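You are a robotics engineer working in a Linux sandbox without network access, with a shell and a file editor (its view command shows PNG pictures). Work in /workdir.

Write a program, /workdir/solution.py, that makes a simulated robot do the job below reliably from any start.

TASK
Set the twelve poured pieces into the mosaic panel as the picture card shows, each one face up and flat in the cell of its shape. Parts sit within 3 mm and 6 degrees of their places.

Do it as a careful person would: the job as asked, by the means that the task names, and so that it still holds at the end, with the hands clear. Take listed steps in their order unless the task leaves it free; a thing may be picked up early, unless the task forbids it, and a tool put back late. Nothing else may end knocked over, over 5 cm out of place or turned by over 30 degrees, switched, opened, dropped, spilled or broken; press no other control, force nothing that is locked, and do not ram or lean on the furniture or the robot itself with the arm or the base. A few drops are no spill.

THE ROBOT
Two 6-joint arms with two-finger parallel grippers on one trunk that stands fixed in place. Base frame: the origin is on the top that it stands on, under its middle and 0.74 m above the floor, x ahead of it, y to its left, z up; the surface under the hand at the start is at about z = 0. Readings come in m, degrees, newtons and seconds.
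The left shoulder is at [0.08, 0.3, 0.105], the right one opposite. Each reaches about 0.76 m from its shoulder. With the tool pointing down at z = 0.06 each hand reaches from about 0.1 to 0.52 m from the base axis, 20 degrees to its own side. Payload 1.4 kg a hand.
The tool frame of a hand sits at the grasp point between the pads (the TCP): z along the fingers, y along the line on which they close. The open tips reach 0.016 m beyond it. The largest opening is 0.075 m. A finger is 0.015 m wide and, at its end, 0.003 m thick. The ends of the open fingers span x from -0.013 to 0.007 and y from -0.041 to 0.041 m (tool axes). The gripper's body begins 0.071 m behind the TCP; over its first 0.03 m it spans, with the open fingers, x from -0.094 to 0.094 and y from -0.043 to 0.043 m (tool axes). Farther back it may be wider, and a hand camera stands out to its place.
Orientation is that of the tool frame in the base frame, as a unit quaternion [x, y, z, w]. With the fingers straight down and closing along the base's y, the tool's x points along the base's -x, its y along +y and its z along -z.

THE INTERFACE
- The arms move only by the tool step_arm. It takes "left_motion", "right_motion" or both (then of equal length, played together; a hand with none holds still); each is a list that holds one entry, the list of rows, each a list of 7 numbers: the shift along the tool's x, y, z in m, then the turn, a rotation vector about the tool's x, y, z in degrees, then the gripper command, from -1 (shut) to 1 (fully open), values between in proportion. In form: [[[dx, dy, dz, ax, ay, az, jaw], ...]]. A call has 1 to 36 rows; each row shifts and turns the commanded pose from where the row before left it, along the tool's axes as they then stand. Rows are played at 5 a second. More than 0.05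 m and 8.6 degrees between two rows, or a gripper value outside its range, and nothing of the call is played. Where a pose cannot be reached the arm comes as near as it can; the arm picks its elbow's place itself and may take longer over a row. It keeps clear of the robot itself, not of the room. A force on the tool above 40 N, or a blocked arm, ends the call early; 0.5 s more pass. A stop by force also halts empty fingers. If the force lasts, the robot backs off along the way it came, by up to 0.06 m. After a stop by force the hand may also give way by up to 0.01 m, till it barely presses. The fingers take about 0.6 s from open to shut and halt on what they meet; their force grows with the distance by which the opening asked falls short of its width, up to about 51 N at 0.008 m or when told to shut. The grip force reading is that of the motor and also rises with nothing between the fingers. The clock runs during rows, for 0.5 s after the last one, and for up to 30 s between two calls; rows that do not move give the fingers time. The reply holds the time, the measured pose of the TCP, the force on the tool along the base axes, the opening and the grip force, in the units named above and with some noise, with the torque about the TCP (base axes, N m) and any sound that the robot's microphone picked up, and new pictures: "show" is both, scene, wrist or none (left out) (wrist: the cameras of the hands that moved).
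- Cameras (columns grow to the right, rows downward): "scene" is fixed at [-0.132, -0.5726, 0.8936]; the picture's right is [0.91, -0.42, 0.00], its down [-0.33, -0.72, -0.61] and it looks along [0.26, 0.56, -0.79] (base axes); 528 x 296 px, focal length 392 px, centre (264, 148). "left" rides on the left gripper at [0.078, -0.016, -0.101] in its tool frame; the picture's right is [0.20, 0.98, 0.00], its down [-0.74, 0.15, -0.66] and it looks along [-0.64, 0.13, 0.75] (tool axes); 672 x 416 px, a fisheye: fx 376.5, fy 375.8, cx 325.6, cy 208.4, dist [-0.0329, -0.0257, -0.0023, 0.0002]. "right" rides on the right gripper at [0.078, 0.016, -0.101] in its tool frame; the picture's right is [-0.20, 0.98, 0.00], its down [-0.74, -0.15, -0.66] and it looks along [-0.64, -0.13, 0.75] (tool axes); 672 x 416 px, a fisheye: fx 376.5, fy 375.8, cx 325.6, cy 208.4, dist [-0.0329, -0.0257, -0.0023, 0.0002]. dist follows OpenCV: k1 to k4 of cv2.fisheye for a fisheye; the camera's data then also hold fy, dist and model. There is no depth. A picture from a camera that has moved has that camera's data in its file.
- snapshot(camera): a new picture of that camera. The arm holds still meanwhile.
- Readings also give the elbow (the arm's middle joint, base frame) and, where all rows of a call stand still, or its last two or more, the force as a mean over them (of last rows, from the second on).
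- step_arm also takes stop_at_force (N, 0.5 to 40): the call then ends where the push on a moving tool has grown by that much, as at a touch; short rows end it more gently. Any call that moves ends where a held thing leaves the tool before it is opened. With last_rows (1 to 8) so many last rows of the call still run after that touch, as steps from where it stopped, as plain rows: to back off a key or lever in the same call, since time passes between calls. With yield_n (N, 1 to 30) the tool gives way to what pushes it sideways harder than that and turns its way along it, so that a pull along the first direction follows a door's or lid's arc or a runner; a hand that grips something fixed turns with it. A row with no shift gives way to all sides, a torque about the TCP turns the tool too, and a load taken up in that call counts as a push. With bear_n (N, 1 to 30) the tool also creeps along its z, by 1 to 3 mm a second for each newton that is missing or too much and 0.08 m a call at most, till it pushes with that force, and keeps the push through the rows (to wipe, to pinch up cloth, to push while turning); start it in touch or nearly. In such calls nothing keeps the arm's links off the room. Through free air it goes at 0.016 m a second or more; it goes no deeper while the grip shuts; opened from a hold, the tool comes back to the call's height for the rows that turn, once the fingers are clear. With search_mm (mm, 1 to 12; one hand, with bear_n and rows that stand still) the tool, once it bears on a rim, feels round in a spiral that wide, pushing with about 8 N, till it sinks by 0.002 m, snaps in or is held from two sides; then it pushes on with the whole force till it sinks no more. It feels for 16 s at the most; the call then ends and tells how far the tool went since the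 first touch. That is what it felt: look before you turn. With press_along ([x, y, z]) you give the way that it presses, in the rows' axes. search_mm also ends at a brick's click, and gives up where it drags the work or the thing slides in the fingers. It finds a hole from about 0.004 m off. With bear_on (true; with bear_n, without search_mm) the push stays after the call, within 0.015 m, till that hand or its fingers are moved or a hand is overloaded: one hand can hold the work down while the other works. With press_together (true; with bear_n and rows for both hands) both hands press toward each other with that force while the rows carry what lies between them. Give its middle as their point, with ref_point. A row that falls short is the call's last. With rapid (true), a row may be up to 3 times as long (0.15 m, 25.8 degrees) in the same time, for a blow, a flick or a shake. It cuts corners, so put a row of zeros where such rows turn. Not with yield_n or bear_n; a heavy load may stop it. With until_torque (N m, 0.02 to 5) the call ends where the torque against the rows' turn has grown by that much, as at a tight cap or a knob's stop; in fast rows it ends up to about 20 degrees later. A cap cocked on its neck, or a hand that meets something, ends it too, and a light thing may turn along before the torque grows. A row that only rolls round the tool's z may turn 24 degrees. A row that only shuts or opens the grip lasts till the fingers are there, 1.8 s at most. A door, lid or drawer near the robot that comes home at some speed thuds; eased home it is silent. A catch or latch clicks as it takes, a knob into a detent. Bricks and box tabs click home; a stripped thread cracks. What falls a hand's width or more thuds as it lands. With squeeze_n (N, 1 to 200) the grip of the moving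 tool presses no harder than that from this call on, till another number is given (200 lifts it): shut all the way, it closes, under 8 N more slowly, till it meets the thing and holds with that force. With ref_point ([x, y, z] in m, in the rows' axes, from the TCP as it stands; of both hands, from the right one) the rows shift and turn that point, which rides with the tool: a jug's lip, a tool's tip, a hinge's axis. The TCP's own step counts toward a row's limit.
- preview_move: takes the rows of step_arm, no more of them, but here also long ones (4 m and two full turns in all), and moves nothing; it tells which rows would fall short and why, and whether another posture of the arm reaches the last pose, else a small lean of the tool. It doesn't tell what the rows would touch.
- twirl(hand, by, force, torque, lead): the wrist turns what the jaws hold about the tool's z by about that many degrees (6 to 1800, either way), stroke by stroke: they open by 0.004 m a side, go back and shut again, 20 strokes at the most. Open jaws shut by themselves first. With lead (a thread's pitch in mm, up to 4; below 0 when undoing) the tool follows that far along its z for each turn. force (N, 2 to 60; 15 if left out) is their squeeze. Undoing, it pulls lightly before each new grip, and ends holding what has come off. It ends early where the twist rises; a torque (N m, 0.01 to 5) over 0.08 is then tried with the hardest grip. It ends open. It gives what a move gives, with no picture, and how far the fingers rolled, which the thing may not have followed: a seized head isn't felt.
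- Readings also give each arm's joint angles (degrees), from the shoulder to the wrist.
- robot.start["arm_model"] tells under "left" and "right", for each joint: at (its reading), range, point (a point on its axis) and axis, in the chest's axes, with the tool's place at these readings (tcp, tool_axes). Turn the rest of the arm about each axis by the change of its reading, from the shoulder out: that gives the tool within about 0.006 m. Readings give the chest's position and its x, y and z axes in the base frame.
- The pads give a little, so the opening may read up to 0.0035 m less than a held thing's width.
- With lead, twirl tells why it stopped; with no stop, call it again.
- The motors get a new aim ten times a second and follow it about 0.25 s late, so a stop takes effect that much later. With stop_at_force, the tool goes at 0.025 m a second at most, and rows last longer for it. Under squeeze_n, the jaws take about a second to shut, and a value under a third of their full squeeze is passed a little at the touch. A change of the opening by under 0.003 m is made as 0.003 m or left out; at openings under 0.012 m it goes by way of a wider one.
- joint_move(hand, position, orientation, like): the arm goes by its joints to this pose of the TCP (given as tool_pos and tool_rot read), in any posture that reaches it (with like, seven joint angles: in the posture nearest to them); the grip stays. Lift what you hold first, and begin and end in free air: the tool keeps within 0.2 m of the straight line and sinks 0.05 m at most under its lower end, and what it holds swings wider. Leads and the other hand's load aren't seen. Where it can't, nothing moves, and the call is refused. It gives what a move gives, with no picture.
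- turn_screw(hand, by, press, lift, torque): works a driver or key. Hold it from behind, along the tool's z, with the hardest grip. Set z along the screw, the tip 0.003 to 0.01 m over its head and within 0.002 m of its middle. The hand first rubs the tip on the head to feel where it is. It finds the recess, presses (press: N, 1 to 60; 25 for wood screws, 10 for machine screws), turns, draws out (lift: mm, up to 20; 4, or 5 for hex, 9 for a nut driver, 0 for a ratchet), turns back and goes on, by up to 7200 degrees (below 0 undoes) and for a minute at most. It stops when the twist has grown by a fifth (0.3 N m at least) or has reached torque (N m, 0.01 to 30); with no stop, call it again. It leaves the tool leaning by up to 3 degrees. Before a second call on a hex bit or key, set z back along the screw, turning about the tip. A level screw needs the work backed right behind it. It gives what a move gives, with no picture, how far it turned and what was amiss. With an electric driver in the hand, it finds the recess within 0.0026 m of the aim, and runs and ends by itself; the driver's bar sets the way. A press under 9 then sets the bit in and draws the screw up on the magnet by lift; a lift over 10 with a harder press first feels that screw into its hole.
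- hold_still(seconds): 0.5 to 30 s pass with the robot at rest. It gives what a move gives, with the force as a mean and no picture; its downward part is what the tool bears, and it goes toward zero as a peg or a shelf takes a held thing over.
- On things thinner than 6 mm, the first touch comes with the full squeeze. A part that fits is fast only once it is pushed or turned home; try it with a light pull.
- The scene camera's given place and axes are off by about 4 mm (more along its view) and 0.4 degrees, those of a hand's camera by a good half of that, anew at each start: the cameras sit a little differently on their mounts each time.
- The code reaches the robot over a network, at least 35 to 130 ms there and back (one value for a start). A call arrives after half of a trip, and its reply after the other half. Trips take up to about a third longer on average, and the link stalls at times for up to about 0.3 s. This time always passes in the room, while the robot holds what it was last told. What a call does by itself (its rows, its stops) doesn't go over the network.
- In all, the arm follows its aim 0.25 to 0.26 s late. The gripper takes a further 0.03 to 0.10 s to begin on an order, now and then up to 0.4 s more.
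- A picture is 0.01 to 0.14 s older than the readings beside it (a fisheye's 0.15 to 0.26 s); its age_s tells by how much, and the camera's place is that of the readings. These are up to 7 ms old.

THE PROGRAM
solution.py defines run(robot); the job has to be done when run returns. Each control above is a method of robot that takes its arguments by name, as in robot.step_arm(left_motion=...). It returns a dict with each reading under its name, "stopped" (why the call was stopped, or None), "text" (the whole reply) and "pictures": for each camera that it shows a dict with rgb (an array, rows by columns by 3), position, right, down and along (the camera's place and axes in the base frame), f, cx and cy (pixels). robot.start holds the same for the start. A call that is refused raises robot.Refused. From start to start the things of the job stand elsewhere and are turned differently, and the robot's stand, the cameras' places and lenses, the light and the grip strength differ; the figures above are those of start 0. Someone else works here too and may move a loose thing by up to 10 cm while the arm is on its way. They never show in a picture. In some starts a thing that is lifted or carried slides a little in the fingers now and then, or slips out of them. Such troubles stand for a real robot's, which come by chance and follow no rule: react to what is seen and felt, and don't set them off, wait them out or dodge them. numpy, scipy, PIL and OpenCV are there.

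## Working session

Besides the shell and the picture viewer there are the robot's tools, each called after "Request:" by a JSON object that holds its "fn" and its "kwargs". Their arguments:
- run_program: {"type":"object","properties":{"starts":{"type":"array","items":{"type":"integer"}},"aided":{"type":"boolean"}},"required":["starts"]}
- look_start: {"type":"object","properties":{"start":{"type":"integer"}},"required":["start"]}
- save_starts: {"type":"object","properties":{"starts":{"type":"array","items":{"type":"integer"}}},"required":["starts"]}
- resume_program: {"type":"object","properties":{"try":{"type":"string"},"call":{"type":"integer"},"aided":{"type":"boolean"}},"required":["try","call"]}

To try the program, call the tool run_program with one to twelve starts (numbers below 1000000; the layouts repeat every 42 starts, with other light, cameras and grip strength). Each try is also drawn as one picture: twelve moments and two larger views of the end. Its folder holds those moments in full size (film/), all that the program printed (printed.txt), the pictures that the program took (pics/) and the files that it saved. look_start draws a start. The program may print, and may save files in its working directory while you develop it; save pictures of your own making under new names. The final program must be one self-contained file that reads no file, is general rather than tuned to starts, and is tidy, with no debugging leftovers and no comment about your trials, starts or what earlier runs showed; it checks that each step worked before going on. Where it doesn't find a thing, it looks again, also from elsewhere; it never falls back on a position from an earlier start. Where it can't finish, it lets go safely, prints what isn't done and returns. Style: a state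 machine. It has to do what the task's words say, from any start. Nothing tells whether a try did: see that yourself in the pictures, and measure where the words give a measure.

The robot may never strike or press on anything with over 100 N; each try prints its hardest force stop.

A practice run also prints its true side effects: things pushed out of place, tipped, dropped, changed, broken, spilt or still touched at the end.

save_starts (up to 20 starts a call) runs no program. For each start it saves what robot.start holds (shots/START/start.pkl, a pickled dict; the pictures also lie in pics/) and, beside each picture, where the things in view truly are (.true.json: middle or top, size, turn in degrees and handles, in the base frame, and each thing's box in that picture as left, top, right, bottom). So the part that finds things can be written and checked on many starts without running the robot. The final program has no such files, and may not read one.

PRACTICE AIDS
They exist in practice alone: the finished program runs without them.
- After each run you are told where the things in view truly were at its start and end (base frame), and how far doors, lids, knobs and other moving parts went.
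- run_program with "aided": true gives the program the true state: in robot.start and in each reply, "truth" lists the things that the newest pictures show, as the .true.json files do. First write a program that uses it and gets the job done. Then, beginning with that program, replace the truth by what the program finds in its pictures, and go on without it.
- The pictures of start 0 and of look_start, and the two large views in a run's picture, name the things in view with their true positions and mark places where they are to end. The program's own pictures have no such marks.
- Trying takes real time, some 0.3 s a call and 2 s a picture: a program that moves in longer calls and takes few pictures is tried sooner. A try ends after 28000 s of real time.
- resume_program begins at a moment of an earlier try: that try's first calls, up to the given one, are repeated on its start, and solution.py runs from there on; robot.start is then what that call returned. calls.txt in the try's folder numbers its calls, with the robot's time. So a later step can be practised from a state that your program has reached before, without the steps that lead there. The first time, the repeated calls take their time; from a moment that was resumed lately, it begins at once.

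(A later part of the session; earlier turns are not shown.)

```bash
cd /workdir; cat src/a_geometry.py src/b_model.py
```

```text
"""Sets the twelve poured pieces into the mosaic panel.

The hand cameras find the panel, the card and the pieces. Each piece is taken by its upper
rim, steered over its cell by sight, let in and looked at again. Lengths are in metres and
angles in radians unless a name says otherwise; poses are 4 x 4 matrices.
"""
import collections
import copy
import functools
import itertools

import cv2
import numpy as np
from scipy.spatial import ConvexHull
from scipy.spatial.transform import Rotation

cv2.setNumThreads(1)
MM = 0.001
DEG = np.pi / 180


# ---------------------------------------------------------------- poses

def turn(vector):
    return cv2.Rodrigues(np.asarray(vector, float))[0]


def turn_vector(matrix):
    return Rotation.from_matrix(matrix).as_rotvec()


def about_x(a):
    return np.array([[1, 0, 0], [0, np.cos(a), -np.sin(a)], [0, np.sin(a), np.cos(a)]])


def about_y(a):
    return np.array([[np.cos(a), 0, np.sin(a)], [0, 1, 0], [-np.sin(a), 0, np.cos(a)]])


def about_z(a):
    return np.array([[np.cos(a), -np.sin(a), 0], [np.sin(a), np.cos(a), 0], [0, 0, 1]])


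def pose(rotation=np.eye(3), position=(0, 0, 0)):
    result = np.eye(4)
    result[:3, :3], result[:3, 3] = rotation, position
    return result


def shift(x=0.0, y=0.0, z=0.0):
    return pose(position=(x, y, z))


def lying(x, y, yaw, z=0.0):
    """The pose of a thing that lies level."""
    return pose(about_z(yaw), (x, y, z))


def raised(p, by):
    return shift(z=by) @ p


def inverse(p):
    return pose(p[:3, :3].T, -p[:3, :3].T @ p[:3, 3])


def moved(p, points):
    return points @ p[:3, :3].T + p[:3, 3]


def nudged(p, step):
    """A pose after a step (shift, then rotation vector) along its own axes."""
    return p @ pose(turn(step[3:]), step[:3])


def step_between(a, b):
    d = inverse(a) @ b
    return np.r_[d[:3, 3], turn_vector(d[:3, :3])]


def yaw_of(p):
    return np.arctan2(p[1, 0] - p[0, 1], p[0, 0] + p[1, 1])


def tilt_of(p):
    return np.arccos(np.clip(p[2, 2], -1, 1))


def levelled(p, z=0.0):
    return lying(p[0, 3], p[1, 3], yaw_of(p), z)


def length(vectors):
    return np.linalg.norm(vectors, axis=-1)


def unit(vectors):
    return vectors / (length(vectors)[..., None] + 1e-12)


def at_height(points, z):
    return np.concatenate([points, np.full(points.shape[:-1] + (1,), z)], axis=-1)


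def lattice(xs, ys):
    return np.stack(np.meshgrid(xs, ys, indexing="ij"), -1)


def spread(a, b, gap, trim=0.0):
    """Evenly spaced points from a to b, leaving out a length at either end."""
    span = length(b - a)
    count = max(1, int((span - 2 * trim) / gap) + 1)
    part = np.linspace(trim, span - trim, count) / span if count > 1 else np.array([0.5])
    return a + (b - a) * part[:, None]


class Polygon:
    """A convex outline with its corners listed anticlockwise; side i starts at corner i."""

    def __init__(self, corners):
        self.corners = np.array(corners, float)
        self.ends = np.roll(self.corners, -1, axis=0)
        along = unit(self.ends - self.corners)
        self.normals = np.c_[along[:, 1], -along[:, 0]]
        self.offsets = (self.normals * self.corners).sum(1)

    def outside(self, points):
        """How far points lie beyond the outline; below zero within it."""
        return (points[..., :2] @ self.normals.T - self.offsets).max(-1)

    def inset(self, by):
        pairs = [[i - 1, i] for i in range(len(self.corners))]
        return Polygon([np.linalg.solve(self.normals[p], self.offsets[p] - by) for p in pairs])

    def middle(self):
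        weights = self.corners[:, 0] * self.ends[:, 1] - self.corners[:, 1] * self.ends[:, 0]
        return weights @ (self.corners + self.ends) / (3 * weights.sum())

    def rim(self, gap):
        return np.concatenate([spread(a, b, gap) for a, b in zip(self.corners, self.ends)])

    def fill(self, gap, margin):
        points = lattice(*[np.arange(-0.04, 0.04, gap)] * 2)
        return points[self.outside(points) < -margin]


def rectangle(x, y):
    return Polygon([(-x, -y), (x, -y), (x, y), (-x, y)])


class Solid:
    """A convex body: its faces, and points along its edges for finding it in a picture."""

    def __init__(self, corners, gap=1.5 * MM, trim=1.5 * MM, shortest=4 * MM):
        self.corners = np.array(corners, float)
        hull = ConvexHull(self.corners)
        self.planes = np.unique(hull.equations.round(7), axis=0)
        rows = []
        for face, plane, others in zip(hull.simplices, hull.equations, hull.neighbors):
            for k in range(3):
                left, right = plane[:3], hull.equations[others[k], :3]
                a, b = self.corners[np.delete(face, k)]
                if left @ right < 0.999 and length(b - a) > shortest:
                    along = unit(np.cross(left, right))
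                    rows += [(p, along, left, right) for p in spread(a, b, gap, trim)]
        self.edges = np.array(rows).reshape(-1, 4, 3)

    def outside(self, points):
        return (points @ self.planes[:, :3].T + self.planes[:, 3]).max(-1)

    def hides(self, eye, points, margin=0.0):
        """Which points lie in or behind the body for an eye; all in the body's frame."""
        start = self.planes[:, :3] @ eye + self.planes[:, 3] - margin
        rate = (points - eye) @ self.planes[:, :3].T + 1e-12
        crossing = -start / rate
        enters = np.where(rate < 0, crossing, 0).max(1).clip(0)
        return enters < np.where(rate > 0, crossing, 1).min(1).clip(max=1)

    def top(self, frame, points):
        """How high the body, at a pose, reaches over points of the table."""
        normals = self.planes[:, :3] @ frame[:3, :3].T + 1e-9
        crossing = ((frame[:3, 3] - points * (1, 1, 0)) @ normals.T - self.planes[:, 3]) / normals[:, 2]
        top = np.where(normals[:, 2] > 0, crossing, np.inf).min(-1)
        return top * (top > np.where(normals[:, 2] > 0, -np.inf, crossing).max(-1))


def prism(outline, low, high, bevel=0.0):
    """The corners of an upright prism, its upper edge bevelled."""
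    levels = [at_height(outline.corners, low), at_height(outline.corners, high - bevel)]
    return np.concatenate(levels + ([at_height(outline.inset(bevel).corners, high)] if bevel else []))


def contour(edges, eye):
    """The edge points, with their directions, that make up a body's outline for an eye."""
    sight = eye - edges[:, 0]
    keep = ((sight * edges[:, 2]).sum(1) > 0) & ((sight * edges[:, 3]).sum(1) <= 0)
    return edges[keep, :2]


# ---------------------------------------------------------------- the things of the job

# Where the panel's ribs meet, in mm from its middle, and the junctions round each cell.
JUNCTIONS = dict(
    A=(-100, -75), B=(-49.4, -75), C=(-13.1, -75), D=(53, -75), E=(100, -75), F=(100, -19.3),
    G=(100, 41.35), H=(100, 75), I=(38, 75), J=(-3.2, 75), K=(-57.7, 75), L=(-100, 75),
    M=(-100, 25.8), N=(-100, -22.8), a=(-62.1, 34.15), b=(-46.1, 22.2), c=(-44.8, -14.1),
    d=(-60.85, -28), e=(-8.6, 36), f=(10.2, 15.7), g=(46.7, 19.1), h=(52.5, 29.4),
    i=(59.7, -14.1), j=(42.8, -37.65), k=(0.25, -30.8), l=(-3.7, -24.05))
CELL_RIMS = "ABdN BCklcd CDjk DEFij NdcbaM clfeb lkjigf iFGhg MaKL abeJK efghIJ hGHI".split()

# The picture on the card, row by row from the top: a letter for the hue of each 5 mm
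# square, in steps of 15 degrees from a (pink) over f (yellow) and q (blue) to u (violet).
PICTURE = """
    ttuutrqqpoooooomkiijjjkiggffffgffeeeeeee ttuutrrqpoooooomkiijjjkiggffffgfeeeeeeee
    ttuusqrqoooooonljiijjjkjggfgfgffeeeeeeee tuutsqqqonoooonljiikjjkjggfgfffeeeeeeeee
    uuutsqqqonoooonlkjikkjjkhggggfeeeeeeeeee uuutrqqqonooooomlkjjjkjkigggffeeeeeeeedd
    uuutrqqqpnoooooomlkjjjjjjgggggeeeeeeeedd uuutrqqqpoooooooonmlkjjjkhggggeeeeeeedcc
    uuutsqrqponoooooooonnljjjigggfeeeeeedccc uuttsqqqrpnoooooooooonkjjjggggeeeeeedccc
    uutttrqqqqqonooooooooomjjjggggeeeeeecccc tttttsqqqqqpoonnoooooonjjjggffeeeeedcccc
    tttttsqqqqqqqppppoonoonkjkggggeeeeedcccc qrstttrqqrqqqrqqqppnoonkjkgggfeeeedccccc
    qqqrssrqqqrqqqqrrqpooomjjjgggfeeeedccccc qqqqqqqqqqqrqrqqrqooonljjhgffeeeeedccccc
    qqqqqqqqqqqrqqqqqooolllkigggfeeeedcccccc oopqqqqqqqrqqqqpoooojjkjgggffeeeedcccccc
    ooooopqqqqppoppooomljjkggggfeeeedccccccb oooooooopooppponnmkkjhggggfeeeedccccccba
    ooonnooooopppolklkkjhggggfeeeeedcccccbaa oonooooopoonnmjjkmigffffffeeeedcccccbbaa
    ooooonmmmmmmlkkkihggffffeeeeeecccccbbaaa noonmmljkmllllligggffffeeeeeedcccccbaaaa
    ooomklllmlmmkihhgggggfeeeeeeedccccbaaaaa oonkjllllkljihhggggffeeeeeedcccccbbaaaaa
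    oomkikklmkjhggggggffeeeeeeecccccbbaaaabb onljjjjkkiggggggggfeeeeeeeecccdcbaaaaaba
    omkijjjkjhggggggggeeeeeeeedcccccbbaaabaa nmjijijkiggffggggfeeeeeeedcccccbbbaaabaa
""".split()
HUES = np.array([[ord(letter) - ord("a") for letter in row] for row in PICTURE]) * 15 * DEG

THICKNESS = 16 * MM
BEVEL = 1.2 * MM
INSET = 1.95 * MM
FLOOR = 14 * MM
RIB_TOP = 21 * MM
RIB_SECTION = np.array([(1.28, 14), (1.0, 20.65), (0.75, 20.95)]) * MM
BOARD = rectangle(111.8 * MM, 86.8 * MM)
BOARD_SOLID = Solid([*prism(BOARD, 2.4 * MM, FLOOR, 1.2 * MM), *at_height(BOARD.inset(1.8 * MM).corners, 0)],
                    gap=4 * MM, trim=4 * MM, shortest=0.05)
RIB_FIELD = rectangle(101 * MM, 76 * MM)
RIB_FIELD_SOLID = Solid(prism(RIB_FIELD, FLOOR, RIB_TOP), shortest=1)


def hue_at(points):
    """The picture's hue, as a unit vector, at points of the panel."""
    row = np.clip((75 * MM - points[..., 1]) / (5 * MM), 0, 29).astype(int)
    column = np.clip((100 * MM + points[..., 0]) / (5 * MM), 0, 39).astype(int)
    return np.stack([np.cos(HUES[row, column]), np.sin(HUES[row, column])], -1)


def paint(hues):
    """A hue and its threefold angle, so that a product tells near hues from the same."""
    angle, strength = np.arctan2(hues[..., 1:], hues[..., :1]), length(hues)[..., None]
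    return np.concatenate([hues, strength * np.cos(3 * angle), strength * np.sin(3 * angle)], -1)


def rib_solid(a, b):
    across = unit(np.array([b[1] - a[1], a[0] - b[0]]))
    corners = [(*(end + side * half * across), z) for end in (a, b) for side in (-1, 1) for half, z in RIB_SECTION]
    return Solid(corners, gap=3 * MM, trim=4 * MM, shortest=10 * MM)


RIBS = [[np.array(JUNCTIONS[name]) * MM for name in ends]
        for ends in sorted({min(rim[i - 1], rim[i]) + max(rim[i - 1], rim[i])
                            for rim in CELL_RIMS for i in range(len(rim))})]
RIB_EDGES = np.concatenate([rib_solid(a, b).edges for a, b in RIBS])


class Shape:
    """One piece. Its frame has the panel's axes and lies under its middle.

    Its face and sides are painted, its back is bare. Its rests are the poses in which it can
    lie on a table: face up, face down and, with its face toward x, on a side.
    """

    def __init__(self, rim):
        self.cell = Polygon([np.array(JUNCTIONS[name]) * MM for name in rim])
        middle = self.cell.inset(INSET).middle()
        self.seat = shift(*middle, FLOOR)
        self.outline = outline = Polygon(self.cell.inset(INSET).corners - middle)
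        self.solid = Solid(prism(outline, 0, THICKNESS, BEVEL))
        self.lid = Solid([*at_height(outline.corners, THICKNESS - BEVEL),
                          *at_height(outline.inset(BEVEL).corners, THICKNESS)], gap=2.5 * MM)
        self.core = Solid(prism(outline.inset(0.5 * MM), 0, THICKNESS - 0.6 * MM, BEVEL), shortest=1)
        self.rests = [np.eye(4), pose(about_x(np.pi), (0, 0, THICKNESS))]
        self.perches = []
        face = outline.fill(5 * MM, 2 * MM)
        patches = [(at_height(face, THICKNESS), (0, 0, 1)), (at_height(face, 0), (0, 0, -1))]
        for a, b, (x, y), offset in zip(outline.corners, outline.ends, outline.normals, outline.offsets):
            patches += [(at_height(spread(a, b, 4.5 * MM, 2 * MM), z * THICKNESS), (x, y, 0)) for z in (0.2, 0.5, 0.8)]
            if min((a - b) @ a, (b - a) @ b) > 6 * MM * length(a - b):
                self.rests.append(pose([(0, 0, 1), (-y, x, 0), (-x, -y, 0)], (-THICKNESS / 2, 0, offset)))
            far = -(outline.corners @ (x, y)).min()
            lean = np.arcsin((RIB_TOP - FLOOR) / (far + offset))
            self.perches.append(nudged(shift(2.5 * MM * x, 2.5 * MM * y, far * np.sin(lean)), (0, 0, 0, lean * y, -lean * x, 0)))
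        self.skin = np.concatenate([points for points, _ in patches])
        self.normals = np.concatenate([np.tile(normal, (len(points), 1)) for points, normal in patches])
        self.paint = paint(self.hues(self.skin)) * (self.normals[:, 2:] >= 0)

    def hues(self, points):
        return hue_at(points[..., :2] + self.seat[:2, 3])

    def rest_nearest(self, place):
        return int(np.argmax([place[2, :3] @ rest[2, :3] for rest in self.rests]))

    def misfit(self, place):
        """How far the piece, at a pose on the panel, stands over its seat: sideways, and its highest corner."""
        corners = moved(inverse(self.seat) @ place, at_height(self.outline.corners, 0))
        return self.outline.outside(corners).max(), corners[:, 2].max()


FACE_UP, FACE_DOWN = 0, 1
SHAPES = [Shape(rim) for rim in CELL_RIMS]

# The card leans back from its foot; its frame has x along the foot and y away from the robot.
CARD_SCALE = 1.47
CARD_PICTURE = pose(about_x(60 * DEG), (0, 0, 0.006)) @ shift(y=0.132)
CARD_SOLID = Solid([(x, y, z) for x in (-0.21, 0.21) for y, z in ((0, 0), (0, 0.008), (0.148, 0.265), (0.193, 0))], shortest=1)
CARD_EDGES = np.array([(moved(CARD_PICTURE, at_height(point * CARD_SCALE, 0)), CARD_PICTURE[:3, :2] @ unit(a - b))
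                       for field in (shape.cell.inset(1.2 * MM) for shape in SHAPES)
                       for a, b in zip(field.corners, field.ends) if length(a - b) > 0.012
                       for point in spread(a, b, 3 * MM, 3 * MM)])
BOTTLE_RADIUS, BOTTLE_HEIGHT = 0.027, 0.186


# ---------------------------------------------------------------- the hand

OPEN = 75 * MM
TIP = 16 * MM
# A finger's cross-sections from the tip upward: z, x from, x to, thickness (mm, tool axes).
FINGER = np.array([(16, -7.2, 5.3, 3.2), (-12.3, -28.5, 6.2, 7.6), (-44, -55, 6.5, 20.4),
                   (-62, -70, 7, 23)]) * MM


def hand_solids(opening):
    """The parts of the hand that its camera sees, in the tool's frame."""
    parts = [[(x, side * (opening / 2 + y), z) for z, *span, thick in FINGER[k:k + 2]
              for x in span for y in (0, thick)] for side in (-1, 1) for k in range(3)]
    wide = max(opening / 2 + 0.024, 0.045)
    parts.append(list(itertools.product((-0.096, 0.006), (-wide, wide), (-0.09, -0.067))))
    return [Solid(corners, shortest=1) for corners in parts]


def finger_contour(opening):
    """Points and directions along the outline of both fingers, as the camera sees it."""
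    (z0, back, front, end), (z1, back1, front1, knee), (z2, _, front2, root) = FINGER[:3]
    chain = np.array([(back1, 0.5 * MM, z1), (back, 0.5 * MM, z0), (front, 0.5 * MM, z0),
                      (front, end, z0), (front1, knee, z1), (front2, root, z2)]) + (0, opening / 2, 0)
    return np.array([(point, side * unit(a - b)) for side in (-1, 1)
                     for a, b in zip(chain[:-1] * (1, side, 1), chain[1:] * (1, side, 1))
                     for point in spread(a, b, 0.5 * MM if length(a - b) < 5 * MM else 2 * MM, 0.7 * MM)])
```

```bash
cd /workdir; cat src/c_vision.py src/d_arm.py src/e_belief.py
```

```text
# ---------------------------------------------------------------- pictures

OPPONENTS = np.array([[0.71, -0.71, 0], [0.41, 0.41, -0.82], [0.35, 0.35, 0.35]], np.float32)
VIVID, DARK, GOLD, LIT = range(4)
SLOP = np.array([1.2, 1.2, 1.2, 1.8])


def sample(image, uv):
    """An image's values at any array of pixel positions."""
    flat = uv.reshape(-1, 2).astype(np.float32)
    grid = np.pad(flat, ((0, 512 - len(flat) % 512), (0, 0))).reshape(-1, 512, 2)
    values = cv2.remap(image, grid, None, cv2.INTER_LINEAR, borderMode=cv2.BORDER_REPLICATE)
    return values.reshape(-1, *image.shape[2:])[:len(flat)].reshape(uv.shape[:-1] + image.shape[2:])


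def ramp(value, low, high):
    return np.clip((value - low) / (high - low), 0, 1)


def doubt_of(sideways, height, tilt, yaw):
    """The covariance of a pose from standard deviations in mm and degrees."""
    return np.diag(np.square([sideways * MM, sideways * MM, height * MM, tilt * DEG, tilt * DEG, yaw * DEG]))


class View:
    """An arm's newest picture and the cues drawn from its colours; points are in the tool's frame."""

    def __init__(self, arm):
        picture = arm.picture
        self.arm, self.side, self.joints, self.opening = arm, arm.side, arm.joints, arm.opening
        self.hand = hand_solids(arm.opening)
        self.focal = np.array([picture["f"], picture["fy"]])
        self.centre = np.array([picture["cx"], picture["cy"]])
        self.lens = [*picture["dist"][::-1], 1]
        rgb = cv2.GaussianBlur(np.asarray(picture["rgb"], np.float32), (0, 0), 0.6)
        self.size = np.array(rgb.shape[1::-1])
        self.colour = rgb @ OPPONENTS.T
        red, green, blue = cv2.split(np.log(rgb + 10))
        warm, yellow = red - green, (red + green) / 2 - blue
        vivid = ramp(np.hypot(warm - 0.12, yellow - yellow.clip(-0.1, 0.42)), 0.13, 0.42)
        gold = ramp(yellow - np.abs(warm - 0.2).clip(0.2) + 0.2, 0.25, 0.8)
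        bright = np.maximum(np.maximum(red, green), blue)
        self.cues = cv2.merge([vivid, -1.5 * bright, gold, vivid + 0.8 * bright])
        bare = ((vivid < 0.1) & (yellow > 0.18) & (bright > np.percentile(bright, 40)))
        usual = np.median(bright[bare]) if bare.any() else np.median(bright)
        white = ramp(-np.hypot(warm, yellow), -0.22, -0.12) * ramp(bright - usual, -0.3, 0.05)
        self.tones = (255 * cv2.merge([vivid, ramp(usual - bright, 0.3, 0.55), white])).astype(np.uint8)

    def eye(self, frame=np.eye(4)):
        return (inverse(frame) @ self.arm.camera)[:3, 3]

    def looks_down_on(self, frame):
        return self.eye(frame)[2] > 0.42 * length(self.eye(frame)) - 0.04

    def pixels(self, points):
        points = moved(inverse(self.arm.camera), points)
        radius = np.hypot(points[..., 0], points[..., 1]) + 1e-12
        angle = np.arctan2(radius, points[..., 2])
        bent = np.where(angle < 1.2, angle * np.polyval(self.lens, angle ** 2), 10)
        return points[..., :2] * (bent / radius)[..., None] * self.focal + self.centre

    def frames(self, uv, border=4):
        return ((uv > border) & (uv < self.size - 1 - border)).all(-1) & (
            length((uv - self.centre) / self.focal) < 0.92)

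    def shows(self, points, bodies=()):
        """Which points are in the picture, hidden neither by the hand nor by (solid, pose) bodies."""
        shown = self.frames(self.pixels(points))
        for solid in self.hand:
            shown[shown] = ~solid.hides(self.eye(), points[shown], 1.5 * MM)
        for solid, frame in bodies:
            shown[shown] = ~solid.hides(self.eye(frame), moved(inverse(frame), points[shown]), 0.4 * MM)
        return shown

    def hues(self, points):
        """The hue at points as a vector, as long as the colour is vivid."""
        uv = self.pixels(points)
        return unit(sample(self.colour, uv)[..., :2]) * sample(self.tones, uv)[..., :1] / 255

    def brightness(self, points):
        return sample(self.colour, self.pixels(points))[..., 2]

    def tones_at(self, points):
        """How vivid, how dark and how white points look, each from 0 to 1."""
        return np.moveaxis(sample(self.tones, self.pixels(points)), -1, 0) / np.float32(255)

    def grain(self):
        tint = self.colour[..., :2] / (self.colour[..., 2:] + 20)
        return cv2.GaussianBlur(tint, (0, 0), 0.8) - cv2.GaussianBlur(tint, (0, 0), 3)

    def contrast(self):
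        smooth = cv2.GaussianBlur(self.colour, (0, 0), 1)
        change = np.hypot(*map(length, np.gradient(smooth, axis=(0, 1))))
        return ramp(change / (smooth[..., 2] + 30), 0.02, 0.1)

    def pattern(self, points):
        """The fine marbling at a list of points, whatever the light, as one unit vector."""
        return unit(sample(self.grain, self.pixels(points)).reshape(*points.shape[:-2], -1))

    def edges_near(self, uv, normals, cue, reach):
        """Offsets and strengths of the three best edges along each normal, the cue falling."""
        side = int(np.clip(reach, 4, 8))
        steps = np.arange(-2 * reach - side, 2 * reach + side + 1) / 2
        across = np.c_[normals[:, 1], -normals[:, 0]][:, None]
        line = uv[:, None] + normals[:, None] * steps[:, None]
        lines = np.stack([line - 1.2 * across, line, line + 1.2 * across])
        colour = sample(self.colour, lines).mean(0)
        sums = sample(self.cues, lines).mean(0)[np.arange(len(uv)), :, cue].cumsum(1)
        at = np.arange(side, len(steps) - side)
        fall = (sums[:, at - 1] - sums[:, at - side] - sums[:, at + side] + sums[:, at + 1]) / (side - 1)
        before, here, after = (length(colour[:, at + k + 2] - colour[:, at + k - 2]) for k in (-1, 0, 1))
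        strength = (here > before) * (here >= after) * ramp(here, 3, 15) * (1 + here / 200)
        strength *= (0.35 if reach <= 2 else 0.03) + ramp(fall, 0.03, 0.4)
        offsets = steps[at] + 0.25 * (after - before) / np.maximum(2 * here - before - after, 1e-6)
        best = np.argsort(-strength, axis=1)[:, :3]
        return np.take_along_axis(offsets, best, 1).clip(-reach, reach), np.take_along_axis(strength, best, 1)


class Fit:
    """A body's pose, got by drawing its outline onto the picture's edges.

    outline(pose) gives the visible edge points with their directions, and the cue of each.
    The guess is trusted as far as its covariance, doubt, says. Edges are sought within the
    given reaches in pixels, one round each. support is the share of points that found one.
    """

    def __init__(self, view, outline, guess, doubt, reaches, start=None):
        self.pose, self.support, self.count = guess if start is None else start, 0.0, 0
        self.information = np.zeros((6, 6))
        prior = np.linalg.inv(doubt)
        for reach in reaches:
            edges, cue = outline(self.pose)
            points, along, self.count = edges[:, 0], edges[:, 1], len(edges)
            if self.count < 12:
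                self.support = 0.0
                return
            uv, *beside = view.pixels(moved(self.pose, points + np.eye(4, 3, -1)[:, None] * 1e-5))
            slopes = (np.stack(beside, 1) - uv[:, None]) / 1e-5
            tangents = unit((slopes * along[..., None]).sum(1))
            normals = np.c_[-tangents[:, 1], tangents[:, 0]]
            rates = (slopes * normals[:, None]).sum(2)
            jacobian = np.c_[rates, np.cross(points, rates)]
            offsets, strengths = view.edges_near(uv, normals, cue, reach)
            pull = prior @ step_between(guess, self.pose)
            step = np.zeros(6)
            for width in np.geomspace(reach / 2, max(0.5, reach / 6), 7):
                weights = strengths * np.exp(-0.5 * ((offsets - (jacobian @ step)[:, None]) / width) ** 2)
                weights /= weights.sum(1, keepdims=True) + 0.15
                noise = (2.5 * width) ** 2
                self.information = jacobian.T @ (jacobian * weights.sum(1)[:, None]) / noise
                step = np.linalg.solve(self.information + prior, jacobian.T @ (weights * offsets).sum(1) / noise - pull)
            self.pose = nudged(self.pose, step)
            agrees = (strengths * (np.abs(offsets - (jacobian @ step)[:, None]) < SLOP[cue, None])).max(1) > 0.3
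            self.support = agrees.mean()
            self.agrees, self.points = agrees, points  #D

    def merit(self):
        """The support, marked down where little of the body was in sight."""
        return self.support * min(1, self.count / 40)


# ---------------------------------------------------------------- the arms

SIDES = {"left": 1, "right": -1}
DOWN = np.diag([-1.0, 1.0, -1.0])
LOWEST = np.array([-148, -88, 2, -88, 2, -118]) * DEG
HIGHEST = np.array([173, 118, 175, 88, 178, 118]) * DEG
UPPER_ARM, FOREARM, WRIST = 0.264, np.array([0.245, 0, 0.06]), 0.074
WRIST_TO_TOOL = np.array([0.044, 0, 0.1663])
SHOULDER_OFFSET = 0.02
CRANK = np.arctan2(FOREARM[2], FOREARM[0])


def arm_base(side):
    return np.array([0.06, 0.3 * side, 0.105])


def skeleton(side, q):
    """Shoulder, elbow and both wrist joints, and the tool's pose, at six joint angles."""
    r = about_z(-side * q[0])
    shoulder = arm_base(side) + r[:, 0] * SHOULDER_OFFSET
    r = r @ about_y(q[1])
    elbow = shoulder + r[:, 2] * UPPER_ARM
    r = r @ about_y(q[2] - np.pi / 2)
    bend = elbow + r @ FOREARM
    r = r @ about_y(q[3] - np.pi / 2)
    wrist = bend - r[:, 2] * WRIST
    r = r @ about_x(side * (q[4] - np.pi / 2)) @ about_z(side * q[5]) @ DOWN
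    return np.array([shoulder, elbow, bend, wrist]), pose(r, wrist + r @ WRIST_TO_TOOL)


def tool_at(side, q):
    return skeleton(side, q)[1]


def joints_for(side, tool):
    """The joint angles for a tool pose; beyond its reach the arm is taken as stretched."""
    wrist = tool[:3, 3] - tool[:3, :3] @ WRIST_TO_TOOL - arm_base(side)
    bearing = np.arctan2(wrist[1], wrist[0])
    r = about_z(-bearing) @ tool[:3, :3] @ DOWN
    pitch, roll = np.arctan2(r[0, 2], r[2, 2]), -np.arcsin(min(1, max(-1, r[1, 2])))
    out = np.hypot(wrist[0], wrist[1]) - SHOULDER_OFFSET + WRIST * np.sin(pitch)
    up = wrist[2] + WRIST * np.cos(pitch)
    fore = length(FOREARM)
    elbow = np.arccos(min(1, max(-1, (out ** 2 + up ** 2 - UPPER_ARM ** 2 - fore ** 2) / (2 * UPPER_ARM * fore))))
    lift = np.arctan2(out, up) - np.arctan2(fore * np.sin(elbow), UPPER_ARM + fore * np.cos(elbow))
    return np.array([-side * bearing, lift, elbow + CRANK, pitch + np.pi - lift - elbow - CRANK,
                     np.pi / 2 + side * roll, side * np.arctan2(r[1, 0], r[1, 1])])


def slack(q):
    """How far the joints are from their ends, and the elbow from being nearly straight."""
    return min((q - LOWEST).min(), (HIGHEST - q).min(), (q[2] - CRANK - 15 * DEG) / 2)



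class Interrupted(Exception):
    """A move ended early: on a force, at the edge of the reach, or because the load was lost."""


class Arm:
    """Drives one soft arm to readings of its joints: rows are queued, then played together."""

    FRICTION = np.array([0.15, 0.33, 0.22, 0.27, 0.3, 0.27]) * DEG

    def __init__(self, robot, hand):
        self.robot, self.hand, self.side = robot, hand, SIDES[hand]
        self.sag = np.zeros(6)
        self.rows = []
        self.gap = OPEN
        self.read(robot.start)
        self.aim = self.tool
        axes = np.array([self.picture[name] for name in ("right", "down", "along")]).T
        self.camera = inverse(self.tool) @ pose(turn(turn_vector(axes)), self.picture["position"])

    def read(self, reply):
        self.tool = pose(Rotation.from_quat(reply[self.hand + "_tool_rot"]).as_matrix(), reply[self.hand + "_tool_pos"])
        self.joints = self.goal = joints_for(self.side, self.tool)
        self.opening = reply[self.hand + "_opening"]
        self.picture = reply.get("pictures", {}).get(self.hand)

    def jump(self, joints):
        """Goes through free air by the joints, after which the commanded pose is known exactly."""
        aim = tool_at(self.side, joints + self.sag)
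        self.read(self.robot.joint_move(
            hand=self.hand, position=aim[:3, 3].tolist(), like=np.insert(joints / DEG, 2, 0).tolist(),
            orientation=Rotation.from_matrix(aim[:3, :3]).as_quat().tolist()))
        self.aim = aim

    def row(self, start, end):
        step = step_between(start, end)
        return [*step[:3].tolist(), *(step[3:] / DEG).tolist(), 2 * min(float(self.gap), OPEN) / OPEN - 1]

    def can_follow(self, postures):
        """Whether the robot would take the arm through these postures, 36 at the most."""
        aims = [self.aim] + [tool_at(self.side, joints) for joints in postures]
        reply = self.robot.preview_move(**{self.hand + "_motion": [list(map(self.row, aims, aims[1:]))]})
        note("preview", reply["text"])  #D
        return "would fall short" not in reply["text"]

    def head_for(self, joints, stride=0.045, rows=1):
        """Queues a straight move, aimed beyond the goal by what friction will hold back."""
        if slack(joints) < -4 * DEG:
            raise Interrupted("the goal is beyond the joints' range")
        heading = np.clip((joints - self.goal) / (0.1 * DEG), -1, 1)
        step = step_between(self.aim, tool_at(self.side, joints + self.sag + self.FRICTION * heading))
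        count = max(rows, int(length(step[:3]) / stride) + 1, int(length(step[3:]) / (8.4 * DEG)) + 1)
        aims = [nudged(self.aim, step * k / count) for k in range(count + 1)]
        self.rows += map(self.row, aims, aims[1:])
        self.aim, self.goal = aims[-1], joints

    def wait(self, rows):
        self.rows += [self.row(self.aim, self.aim)] * rows

    def play(self, look=True, free=True):
        """Plays the queued rows and lets the arm settle. In free air it learns how it sags."""
        self.wait(2)
        rows, self.rows, goal = self.rows, [], self.goal
        while rows:
            part, rows = rows[:36], rows[36:]
            reply = self.robot.step_arm(**{self.hand + "_motion": [part]}, show="wrist" if look and not rows else "none")
            note("move", self.hand, self.joints, goal, joints_for(self.side, self.aim), self.sag.copy(), free)  #D
            self.read(reply)
            if reply["stopped"] or "out of reach" in reply["text"]:
                self.aim = self.tool
                raise Interrupted(reply["stopped"] or "out of reach")
        if np.abs(goal - self.joints).max() > 6 * DEG:
            self.aim = self.tool
            raise Interrupted("the arm is far from its goal")
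        if free:
            self.sag += 0.6 * (goal - self.joints)


# ---------------------------------------------------------------- where things are

PIECES = set(range(len(SHAPES)))
PANEL, CARD = len(SHAPES), len(SHAPES) + 1


class Belief:
    """A Kalman filter over the places of the things and the errors of the arms' readings.

    An arm has six joint offsets, a fixed error of its tool's pose, and a passing one that
    fades as it moves. A thing has x, y and yaw.
    """

    JOINT_DOUBT = np.array([1, 1, 1.5, 2, 1.5, 2.5]) * DEG
    FIXED_DOUBT = np.array([3 * MM, 3 * MM, 2 * MM, DEG, DEG, DEG])
    PASSING_DOUBT = np.array([2 * MM, 2 * MM, 1.2 * MM, 0.7 * DEG, 0.7 * DEG, 0.7 * DEG])
    FIT_DOUBT, CARD_FIT_DOUBT = doubt_of(0.1, 0.15, 0.1, 0.1), doubt_of(4, 5, 2, 1)

    def __init__(self):
        doubt = np.r_[np.tile(np.r_[self.JOINT_DOUBT, self.FIXED_DOUBT, self.PASSING_DOUBT], 2), np.ones(3 * CARD + 3)]
        self.mean, self.covariance = np.zeros(len(doubt)), np.diag(doubt ** 2)
        self.last = {side: np.zeros(6) for side in SIDES.values()}
        self.known = set()

    @staticmethod
    def arm_slots(side):
        return np.arange(18) + (0 if side > 0 else 18)

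    @staticmethod
    def thing_slots(thing):
        return np.arange(3) + 36 + 3 * thing

    def place(self, thing):
        return lying(*self.mean[self.thing_slots(thing)])

    def enter(self, thing, place, doubt=0.03):
        """Takes a thing to lie at a place, whatever was known of it."""
        slots = self.thing_slots(thing)
        self.mean[slots] = place[0, 3], place[1, 3], yaw_of(place)
        self.covariance[slots] = self.covariance[:, slots] = 0
        self.covariance[slots, slots] = np.array([doubt, doubt, 15 * doubt]) ** 2
        self.known.add(thing)

    def loosen(self, thing, by):
        slots = self.thing_slots(thing)
        self.covariance[slots, slots] += np.array([by, by, 10 * by]) ** 2

    def fading(self, side, joints):
        return np.exp(-length(joints - self.last[side]) / (100 * DEG))

    def arm_at(self, side, joints):
        slots, keep = self.arm_slots(side)[12:], self.fading(side, joints) * 0.97
        self.mean[slots] *= keep
        self.covariance[slots] *= keep
        self.covariance[:, slots] *= keep
        self.covariance[slots, slots] += (1 - keep ** 2) * self.PASSING_DOUBT ** 2
        self.last[side] = joints

    def tool(self, side, joints):
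        """The true pose of a tool at a reading of its joints."""
        errors = self.mean[self.arm_slots(side)]
        return nudged(tool_at(side, joints + errors[:6]), errors[6:12] + errors[12:] * self.fading(side, joints))

    def joints(self, side, tool):
        """The reading at which a tool truly has a pose."""
        errors = self.mean[self.arm_slots(side)]
        passing = errors[12:] * self.fading(side, joints_for(side, tool) - errors[:6])
        return joints_for(side, tool @ inverse(nudged(np.eye(4), errors[6:12] + passing))) - errors[:6]

    def expect(self, side, thing):
        """A thing's pose in the tool's frame, the state's slots it depends on, and its slopes."""
        def seen(x):
            return inverse(nudged(tool_at(side, self.last[side] + x[:6]), x[6:12] + x[12:18])) @ lying(*x[18:])
        slots = np.r_[self.arm_slots(side), self.thing_slots(thing)]
        state = self.mean[slots]
        here = seen(state)
        changes = np.array([inverse(here) @ seen(state + d) for d in np.eye(21) * 1e-5]) / 1e-5
        return here, slots, np.c_[changes[:, :3, 3], changes[:, 2, 1], changes[:, 0, 2], changes[:, 1, 0]].T

    def doubt(self, side, thing):
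        """The covariance of a thing's expected pose, along its own axes."""
        _, slots, slopes = self.expect(side, thing)
        return slopes @ self.covariance[np.ix_(slots, slots)] @ slopes.T

    def update(self, side, thing, seen, information):
        """Takes in a thing's pose in the tool's frame; a big surprise means that it was moved."""
        noise = np.linalg.inv(information + np.eye(6)) + (self.CARD_FIT_DOUBT if thing == CARD else self.FIT_DOUBT)
        for _ in range(2):
            here, slots, slopes = self.expect(side, thing)
            surprise = step_between(here, seen)
            shared = self.covariance[:, slots] @ slopes.T
            weight = np.linalg.inv(slopes @ shared[slots] + noise)
            note("update", side, thing, surprise, surprise @ weight @ surprise)  #D
            if surprise @ weight @ surprise < 50:
                self.mean += shared @ weight @ surprise
                self.covariance -= shared @ weight @ shared.T
                self.covariance = (self.covariance + self.covariance.T) / 2
                return True
            self.enter(thing, self.tool(side, self.last[side]) @ seen)
        return False
```

```bash
cd /workdir; cat src/e_spot.py
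```

```text
# ---------------------------------------------------------------- spotting things in a picture

GRID = 4 * MM
TABLE = lattice(np.arange(-0.06, 0.8, GRID), np.arange(-0.75, 0.9, GRID))
PATCH = lattice(*[np.arange(-12, 13) * GRID] * 2)
YAWS = np.arange(36) * 10 * DEG


def piece_template(shape, yaw):
    points = PATCH @ about_z(yaw)[:2, :2]
    beyond = shape.outline.outside(points)
    inside = ramp(-beyond, -GRID / 2, GRID / 2)
    template = np.dstack([inside - 0.7 * (1 - inside) * (beyond < 9 * MM),
                          0.5 * inside[..., None] * paint(shape.hues(points))])
    return template.ravel() / (template[..., 0].clip(0).sum() - template[..., 0].clip(max=0).sum() + inside.sum())


PIECE_TEMPLATES = np.array([piece_template(shape, yaw) for shape in SHAPES for yaw in YAWS], np.float32)


def peaks(image, width, least):
    """Rows and columns of the local maxima, highest first."""
    found = np.argwhere((image == cv2.dilate(image, np.ones((width, width), np.uint8))) & (image > least))
    kept = []
    for at in found[np.argsort(-image[tuple(found.T)])]:
        if all(length(at - other) > width / 2 for other in kept):
            kept.append(at)
    return kept


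def piece_guesses(view, to_tool, bodies, height=0.0):
    """For each vivid patch at a height, the likeliest pieces with their places."""
    top, foot = (moved(to_tool, at_height(TABLE, height + z)) for z in (THICKNESS, 2 * MM))
    shown = view.shows(top, bodies)
    vivid = np.minimum(view.tones_at(top)[0], view.tones_at(foot)[0]) * shown
    layers = np.dstack([2 * vivid - shown, paint(unit(view.hues(top)) * vivid[..., None])]).astype(np.float32)
    layers = np.pad(layers, ((15, 15), (15, 15), (0, 0)))
    steps = np.array(list(itertools.product(range(-3, 4), repeat=2)))
    for row, column in peaks(cv2.GaussianBlur(vivid, (0, 0), 3), 11, 0.45):
        patches = np.array([layers[r:r + 25, c:c + 25].ravel() for r, c in steps + (row + 3, column + 3)])
        scores = (patches @ PIECE_TEMPLATES.T).reshape(len(steps), len(SHAPES), len(YAWS))
        best = scores.max(0)
        best *= (best >= np.roll(best, 1, 1)) & (best >= np.roll(best, -1, 1))
        order = [np.unravel_index(k, best.shape) for k in np.argsort(-best, axis=None)[:4]]
        yield [(int(piece), lying(*(TABLE[row, column] + GRID * steps[scores[:, piece, k].argmax()]), YAWS[k], height))
               for piece, k in order if best[piece, k] > 0.4]


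def likeness(view, piece, frame, bodies=()):
    """How well the colours on a piece at a pose agree with its part of the picture."""
    shape, points = SHAPES[piece], moved(frame, SHAPES[piece].skin)
    facing = (unit(view.eye(frame) - shape.skin) * shape.normals).sum(1).clip(0) * view.shows(points, bodies)
    seen = paint(view.hues(points))
    return (facing @ (seen * shape.paint).sum(1) + 2) / (facing @ (length(seen) * 2 ** 0.5 + 0.1 * length(shape.paint)) + 2)


def panel_guesses(view, to_tool):
    """(score, place) of the two patches most like the panel, empty or filled."""
    table = TABLE[::2, ::2]
    points = moved(to_tool, at_height(table, FLOOR))
    vivid, dark, _ = view.tones_at(points)
    covered = ((2 * np.maximum(vivid, dark) - 1) * view.shows(points)).astype(np.float32)
    scores = []
    for yaw in YAWS[:18]:
        beyond = BOARD.outside(lattice(*[np.arange(-21, 22) * 2 * GRID] * 2) @ about_z(yaw)[:2, :2])
        template = np.where(beyond < 0, 1, -1.5 * (beyond < 0.024)).astype(np.float32)
        scores.append(cv2.filter2D(covered, -1, template / np.abs(template).sum(), borderType=cv2.BORDER_CONSTANT))
    best, turned = np.max(scores, 0), np.argmax(scores, 0)
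    return [(best[row, column], lying(*table[row, column], YAWS[turned[row, column]]))
            for row, column in peaks(best, 15, 0.2)[:2]]


def card_guess(looks):
    """The card's frame from (view, base to tool) pairs: where the colours of its picture fit best."""
    points = lattice(np.linspace(-0.105, 0.105, 15), np.linspace(-0.08, 0.08, 9)).reshape(-1, 2)
    points = np.concatenate([points[RIB_FIELD.outside(points) < -3 * MM], RIB_FIELD.inset(3 * MM).rim(0.03),
                             RIB_FIELD.inset(-6 * MM).rim(0.03)])
    inside = RIB_FIELD.outside(points) < 0
    wanted, face = hue_at(points), moved(CARD_PICTURE, at_height(points * CARD_SCALE, 0))

    def score(places):
        spots = np.array([moved(lying(*place), face) for place in places])
        total = np.zeros(len(places))
        for view, to_tool in looks:
            seen = moved(to_tool, spots)
            vivid, dark, _ = view.tones_at(seen)
            agree = np.where(inside, (view.hues(seen) * wanted).sum(-1) - 0.5 * vivid - 0.2, 0.5 * (dark - vivid))
            total += (agree * view.shows(seen)).sum(1)
        return total

    places = np.array(list(itertools.product(np.arange(0.35, 0.8, 0.04), np.arange(-0.5, 0.6, 0.05),
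                                             np.arange(-120, -59, 30) * DEG)))
    for step in (0.02, 0.01, 0.01, 0.005, 0.005, 0.0025):
        best = places[score(places).argmax()]
        places = best + np.array(list(itertools.product((-1, 0, 1), repeat=3))) * (step, step, 8 * step)
    return lying(*places[score(places).argmax()])


def find_bottles(looks, card):
    """Where bottles stand: a light label between two bands of one vivid colour."""
    table = TABLE[::2, ::2]
    total, count = np.zeros(table.shape[:2], np.float32), np.zeros(table.shape[:2], np.float32)
    for view, to_tool in looks:
        out = unit(view.eye(to_tool)[:2] - table)
        front, across = table + out * BOTTLE_RADIUS, out[..., ::-1] * (0.014, -0.014)
        low, label, high = (np.array([moved(to_tool, at_height(front + side * across, z)) for side in (-1, 0, 1) for z in heights])
                            for heights in ((0.019, 0.041), (0.063, 0.089), (0.107, 0.117)))
        bands = (view.hues(low).mean(0) * view.hues(high).mean(0)).sum(-1).clip(0)
        lighter = ramp(view.brightness(label).mean(0) / (view.brightness(low).mean(0) + 1), 1, 1.3)
        shown = view.shows(low[2], [(CARD_SOLID, to_tool @ card)]) & view.shows(high[2])
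        total += shown * bands * lighter * (1 - view.tones_at(label)[0].mean(0))
        count += shown
    score = total / (count + 0.3)
    note("bottles", [(table[tuple(at)], score[tuple(at)], count[tuple(at)]) for at in peaks(score, 9, 0.1)])  #D
    return [table[row, column] for row, column in peaks(score, 9, 0.28)]


def find_clutter(looks):
    """The squares of the table that no view shows free of white, dark or vivid things."""
    free = np.zeros(TABLE.shape[:2], bool)
    for view, to_tool in looks:
        low, high = (moved(to_tool, at_height(TABLE, z)) for z in (0.012, 0.035))
        vivid, dark, _ = view.tones_at(low)
        free |= view.shows(low) & view.shows(high) & (np.maximum(np.maximum(vivid, dark), view.tones_at(high)[2]) < 0.6)
    return ~free


class Leftovers:
    """What a view shows round a point beyond the things that are known, as a map of one level.

    It rates poses of a piece, which lies anyhow, by how much of that they account for.
    """

    LEVEL, CELL, HALF = FLOOR + THICKNESS, 1.5 * MM, 150

    def __init__(self, view, to_tool, middle, panel, seated, bodies):
        self.eye, self.corner = view.eye(to_tool), middle - self.HALF * self.CELL
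        points = at_height(lattice(*[np.arange(2 * self.HALF + 1) * self.CELL] * 2) + self.corner, self.LEVEL)
        seen, on_board, on_table = (moved(to_tool, self.carried(points, z)) for z in (self.LEVEL, FLOOR, 0))
        self.shown, self.paint = view.shows(seen), paint(view.hues(seen)).astype(np.float32)
        self.contrast = sample(view.contrast, view.pixels(seen)) * self.shown
        pictured = (self.paint * paint(hue_at(moved(inverse(panel), points)))).sum(-1) > 0.7 * length(self.paint)
        filled = self.shown & ~view.shows(on_table, seated)
        self.novel = view.shows(on_table, bodies) & ~(pictured & filled)
        vivid, dark, _ = view.tones_at(seen)
        board = BOARD.outside(moved(inverse(to_tool @ panel), on_board)) < -3 * MM
        self.bare = np.where(board | filled, 1 - 2 * np.maximum(vivid, dark), -vivid) - 0.5 * self.contrast

    def carried(self, points, z):
        """Points moved along the lines of sight to a height."""
        return self.eye + (points - self.eye) * ((self.eye[2] - z) / (self.eye[2] - points[..., 2:]).clip(0.01))

    def cells(self, points):
        cells = ((self.carried(points, self.LEVEL)[..., :2] - self.corner) / self.CELL + 0.5).astype(int).clip(0, 2 * self.HALF)
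        return cells[..., 0], cells[..., 1]

    def vividness(self, points):
        return (length(self.paint) * self.novel)[self.cells(points)]

    def rate(self, shape, turns, positions, thinning):
        eyes = np.einsum("nij,ni->nj", turns, self.eye - positions)[:, None]
        skin, normals, wanted, edges = (each[::thinning] for each in (shape.skin, shape.normals, shape.paint, shape.solid.edges[::3]))
        cells = self.cells(skin @ turns.transpose(0, 2, 1) + positions[:, None])
        match = ((self.paint[cells] * wanted).sum(-1) - 1).clip(-1)
        match = np.where(normals[:, 2] < 0, self.bare[cells], np.minimum(match, self.novel[cells]))
        facing = (unit(eyes - skin) * normals).sum(-1).clip(0) * self.shown[cells]
        contrast = cv2.GaussianBlur(self.contrast, (0, 0), 0.6 * thinning)
        contrast = contrast[self.cells(edges[:, 0] @ turns.transpose(0, 2, 1) + positions[:, None])]
        in_sight = ((eyes - edges[:, 0]) * edges[:, 2]).sum(-1) > 0
        return (facing * match).sum(1) / len(skin) * 4 + 0.5 * (contrast * in_sight).sum(1) / (in_sight.sum(1) + 1)


def fallen_guesses(maps, piece, middle, heights):
    """(rating, pose) of the best few ways in which a piece may lie round a point, on a relief.

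    Random poses are rated by some maps of leftovers, and the best are varied by less and less.
    """
    shape, dice = SHAPES[piece], np.random.default_rng(0)
    ground = at_height(lattice(*[np.arange(-150, 151) * 1.5 * MM] * 2) + middle, 0)
    relief, rests = heights(ground), np.array(shape.rests)
    feet = np.concatenate([at_height(points, z) for z in (0, THICKNESS)
                           for points in (shape.outline.inset(1.5 * MM).rim(3 * MM), shape.outline.fill(9 * MM, 5 * MM))])

    def dropped(samples):
        rest = rests[samples[:, 5].astype(int)]
        turns = Rotation.from_rotvec(at_height(samples[:, 3:5], 0)) * Rotation.from_euler("z", samples[:, 2:3])
        turns = turns.as_matrix() @ rest[:, :3, :3]
        under = feet @ turns.transpose(0, 2, 1) + at_height(samples[:, None, :2], 0)
        cells = ((under[..., :2] - middle) / (1.5 * MM) + 150.5).astype(int).clip(0, 300)
        return turns, np.c_[samples[:, :2], (relief[cells[..., 0], cells[..., 1]] - under[..., 2]).max(1)]

    def rate(samples, thinning):
        turns, positions = dropped(samples)
        return np.mean([each.rate(shape, turns, positions, thinning) for each in maps], 0) - 0.2 * length(samples[:, 3:5])

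    likely = sum(each.vividness(ground + (relief[..., None] + 0.012) * (0, 0, 1)) for each in maps) ** 2
    likely = cv2.GaussianBlur(likely, (0, 0), 8) * np.exp(-(length(ground[..., :2] - middle) / 0.12) ** 2) + 1e-9
    count, finds = 2500, []
    for rest in range(len(rests)):
        places = ground.reshape(-1, 3)[dice.choice(likely.size, count, p=likely.ravel() / likely.sum()), :2]
        tilts = dice.normal(size=(count, 2)) * dice.choice((0, 15 * DEG), (count, 1))
        samples = np.c_[places, dice.uniform(-np.pi, np.pi, count), tilts, np.full(count, rest)]
        for spread_mm, keep, thinning in ((4, 100, 5), (3, 50, 3), (2, 30, 3), (1.5, 20, 2), (1, 15, 1), (0.5, 10, 1)):
            best = samples[np.argsort(-rate(samples, thinning))[:keep]]
            steps = dice.normal(size=(keep * 12, 6)) * spread_mm * (MM, MM, 2.5 * DEG, 1.5 * DEG, 1.5 * DEG, 0)
            samples = np.concatenate([best, np.repeat(best, 12, 0) + steps])
        ratings = rate(samples, 1)
        finds.append((ratings.max(), pose(*[each[0] for each in dropped(samples[[ratings.argmax()]])])))
    return sorted(finds, key=lambda find: -find[0])
```

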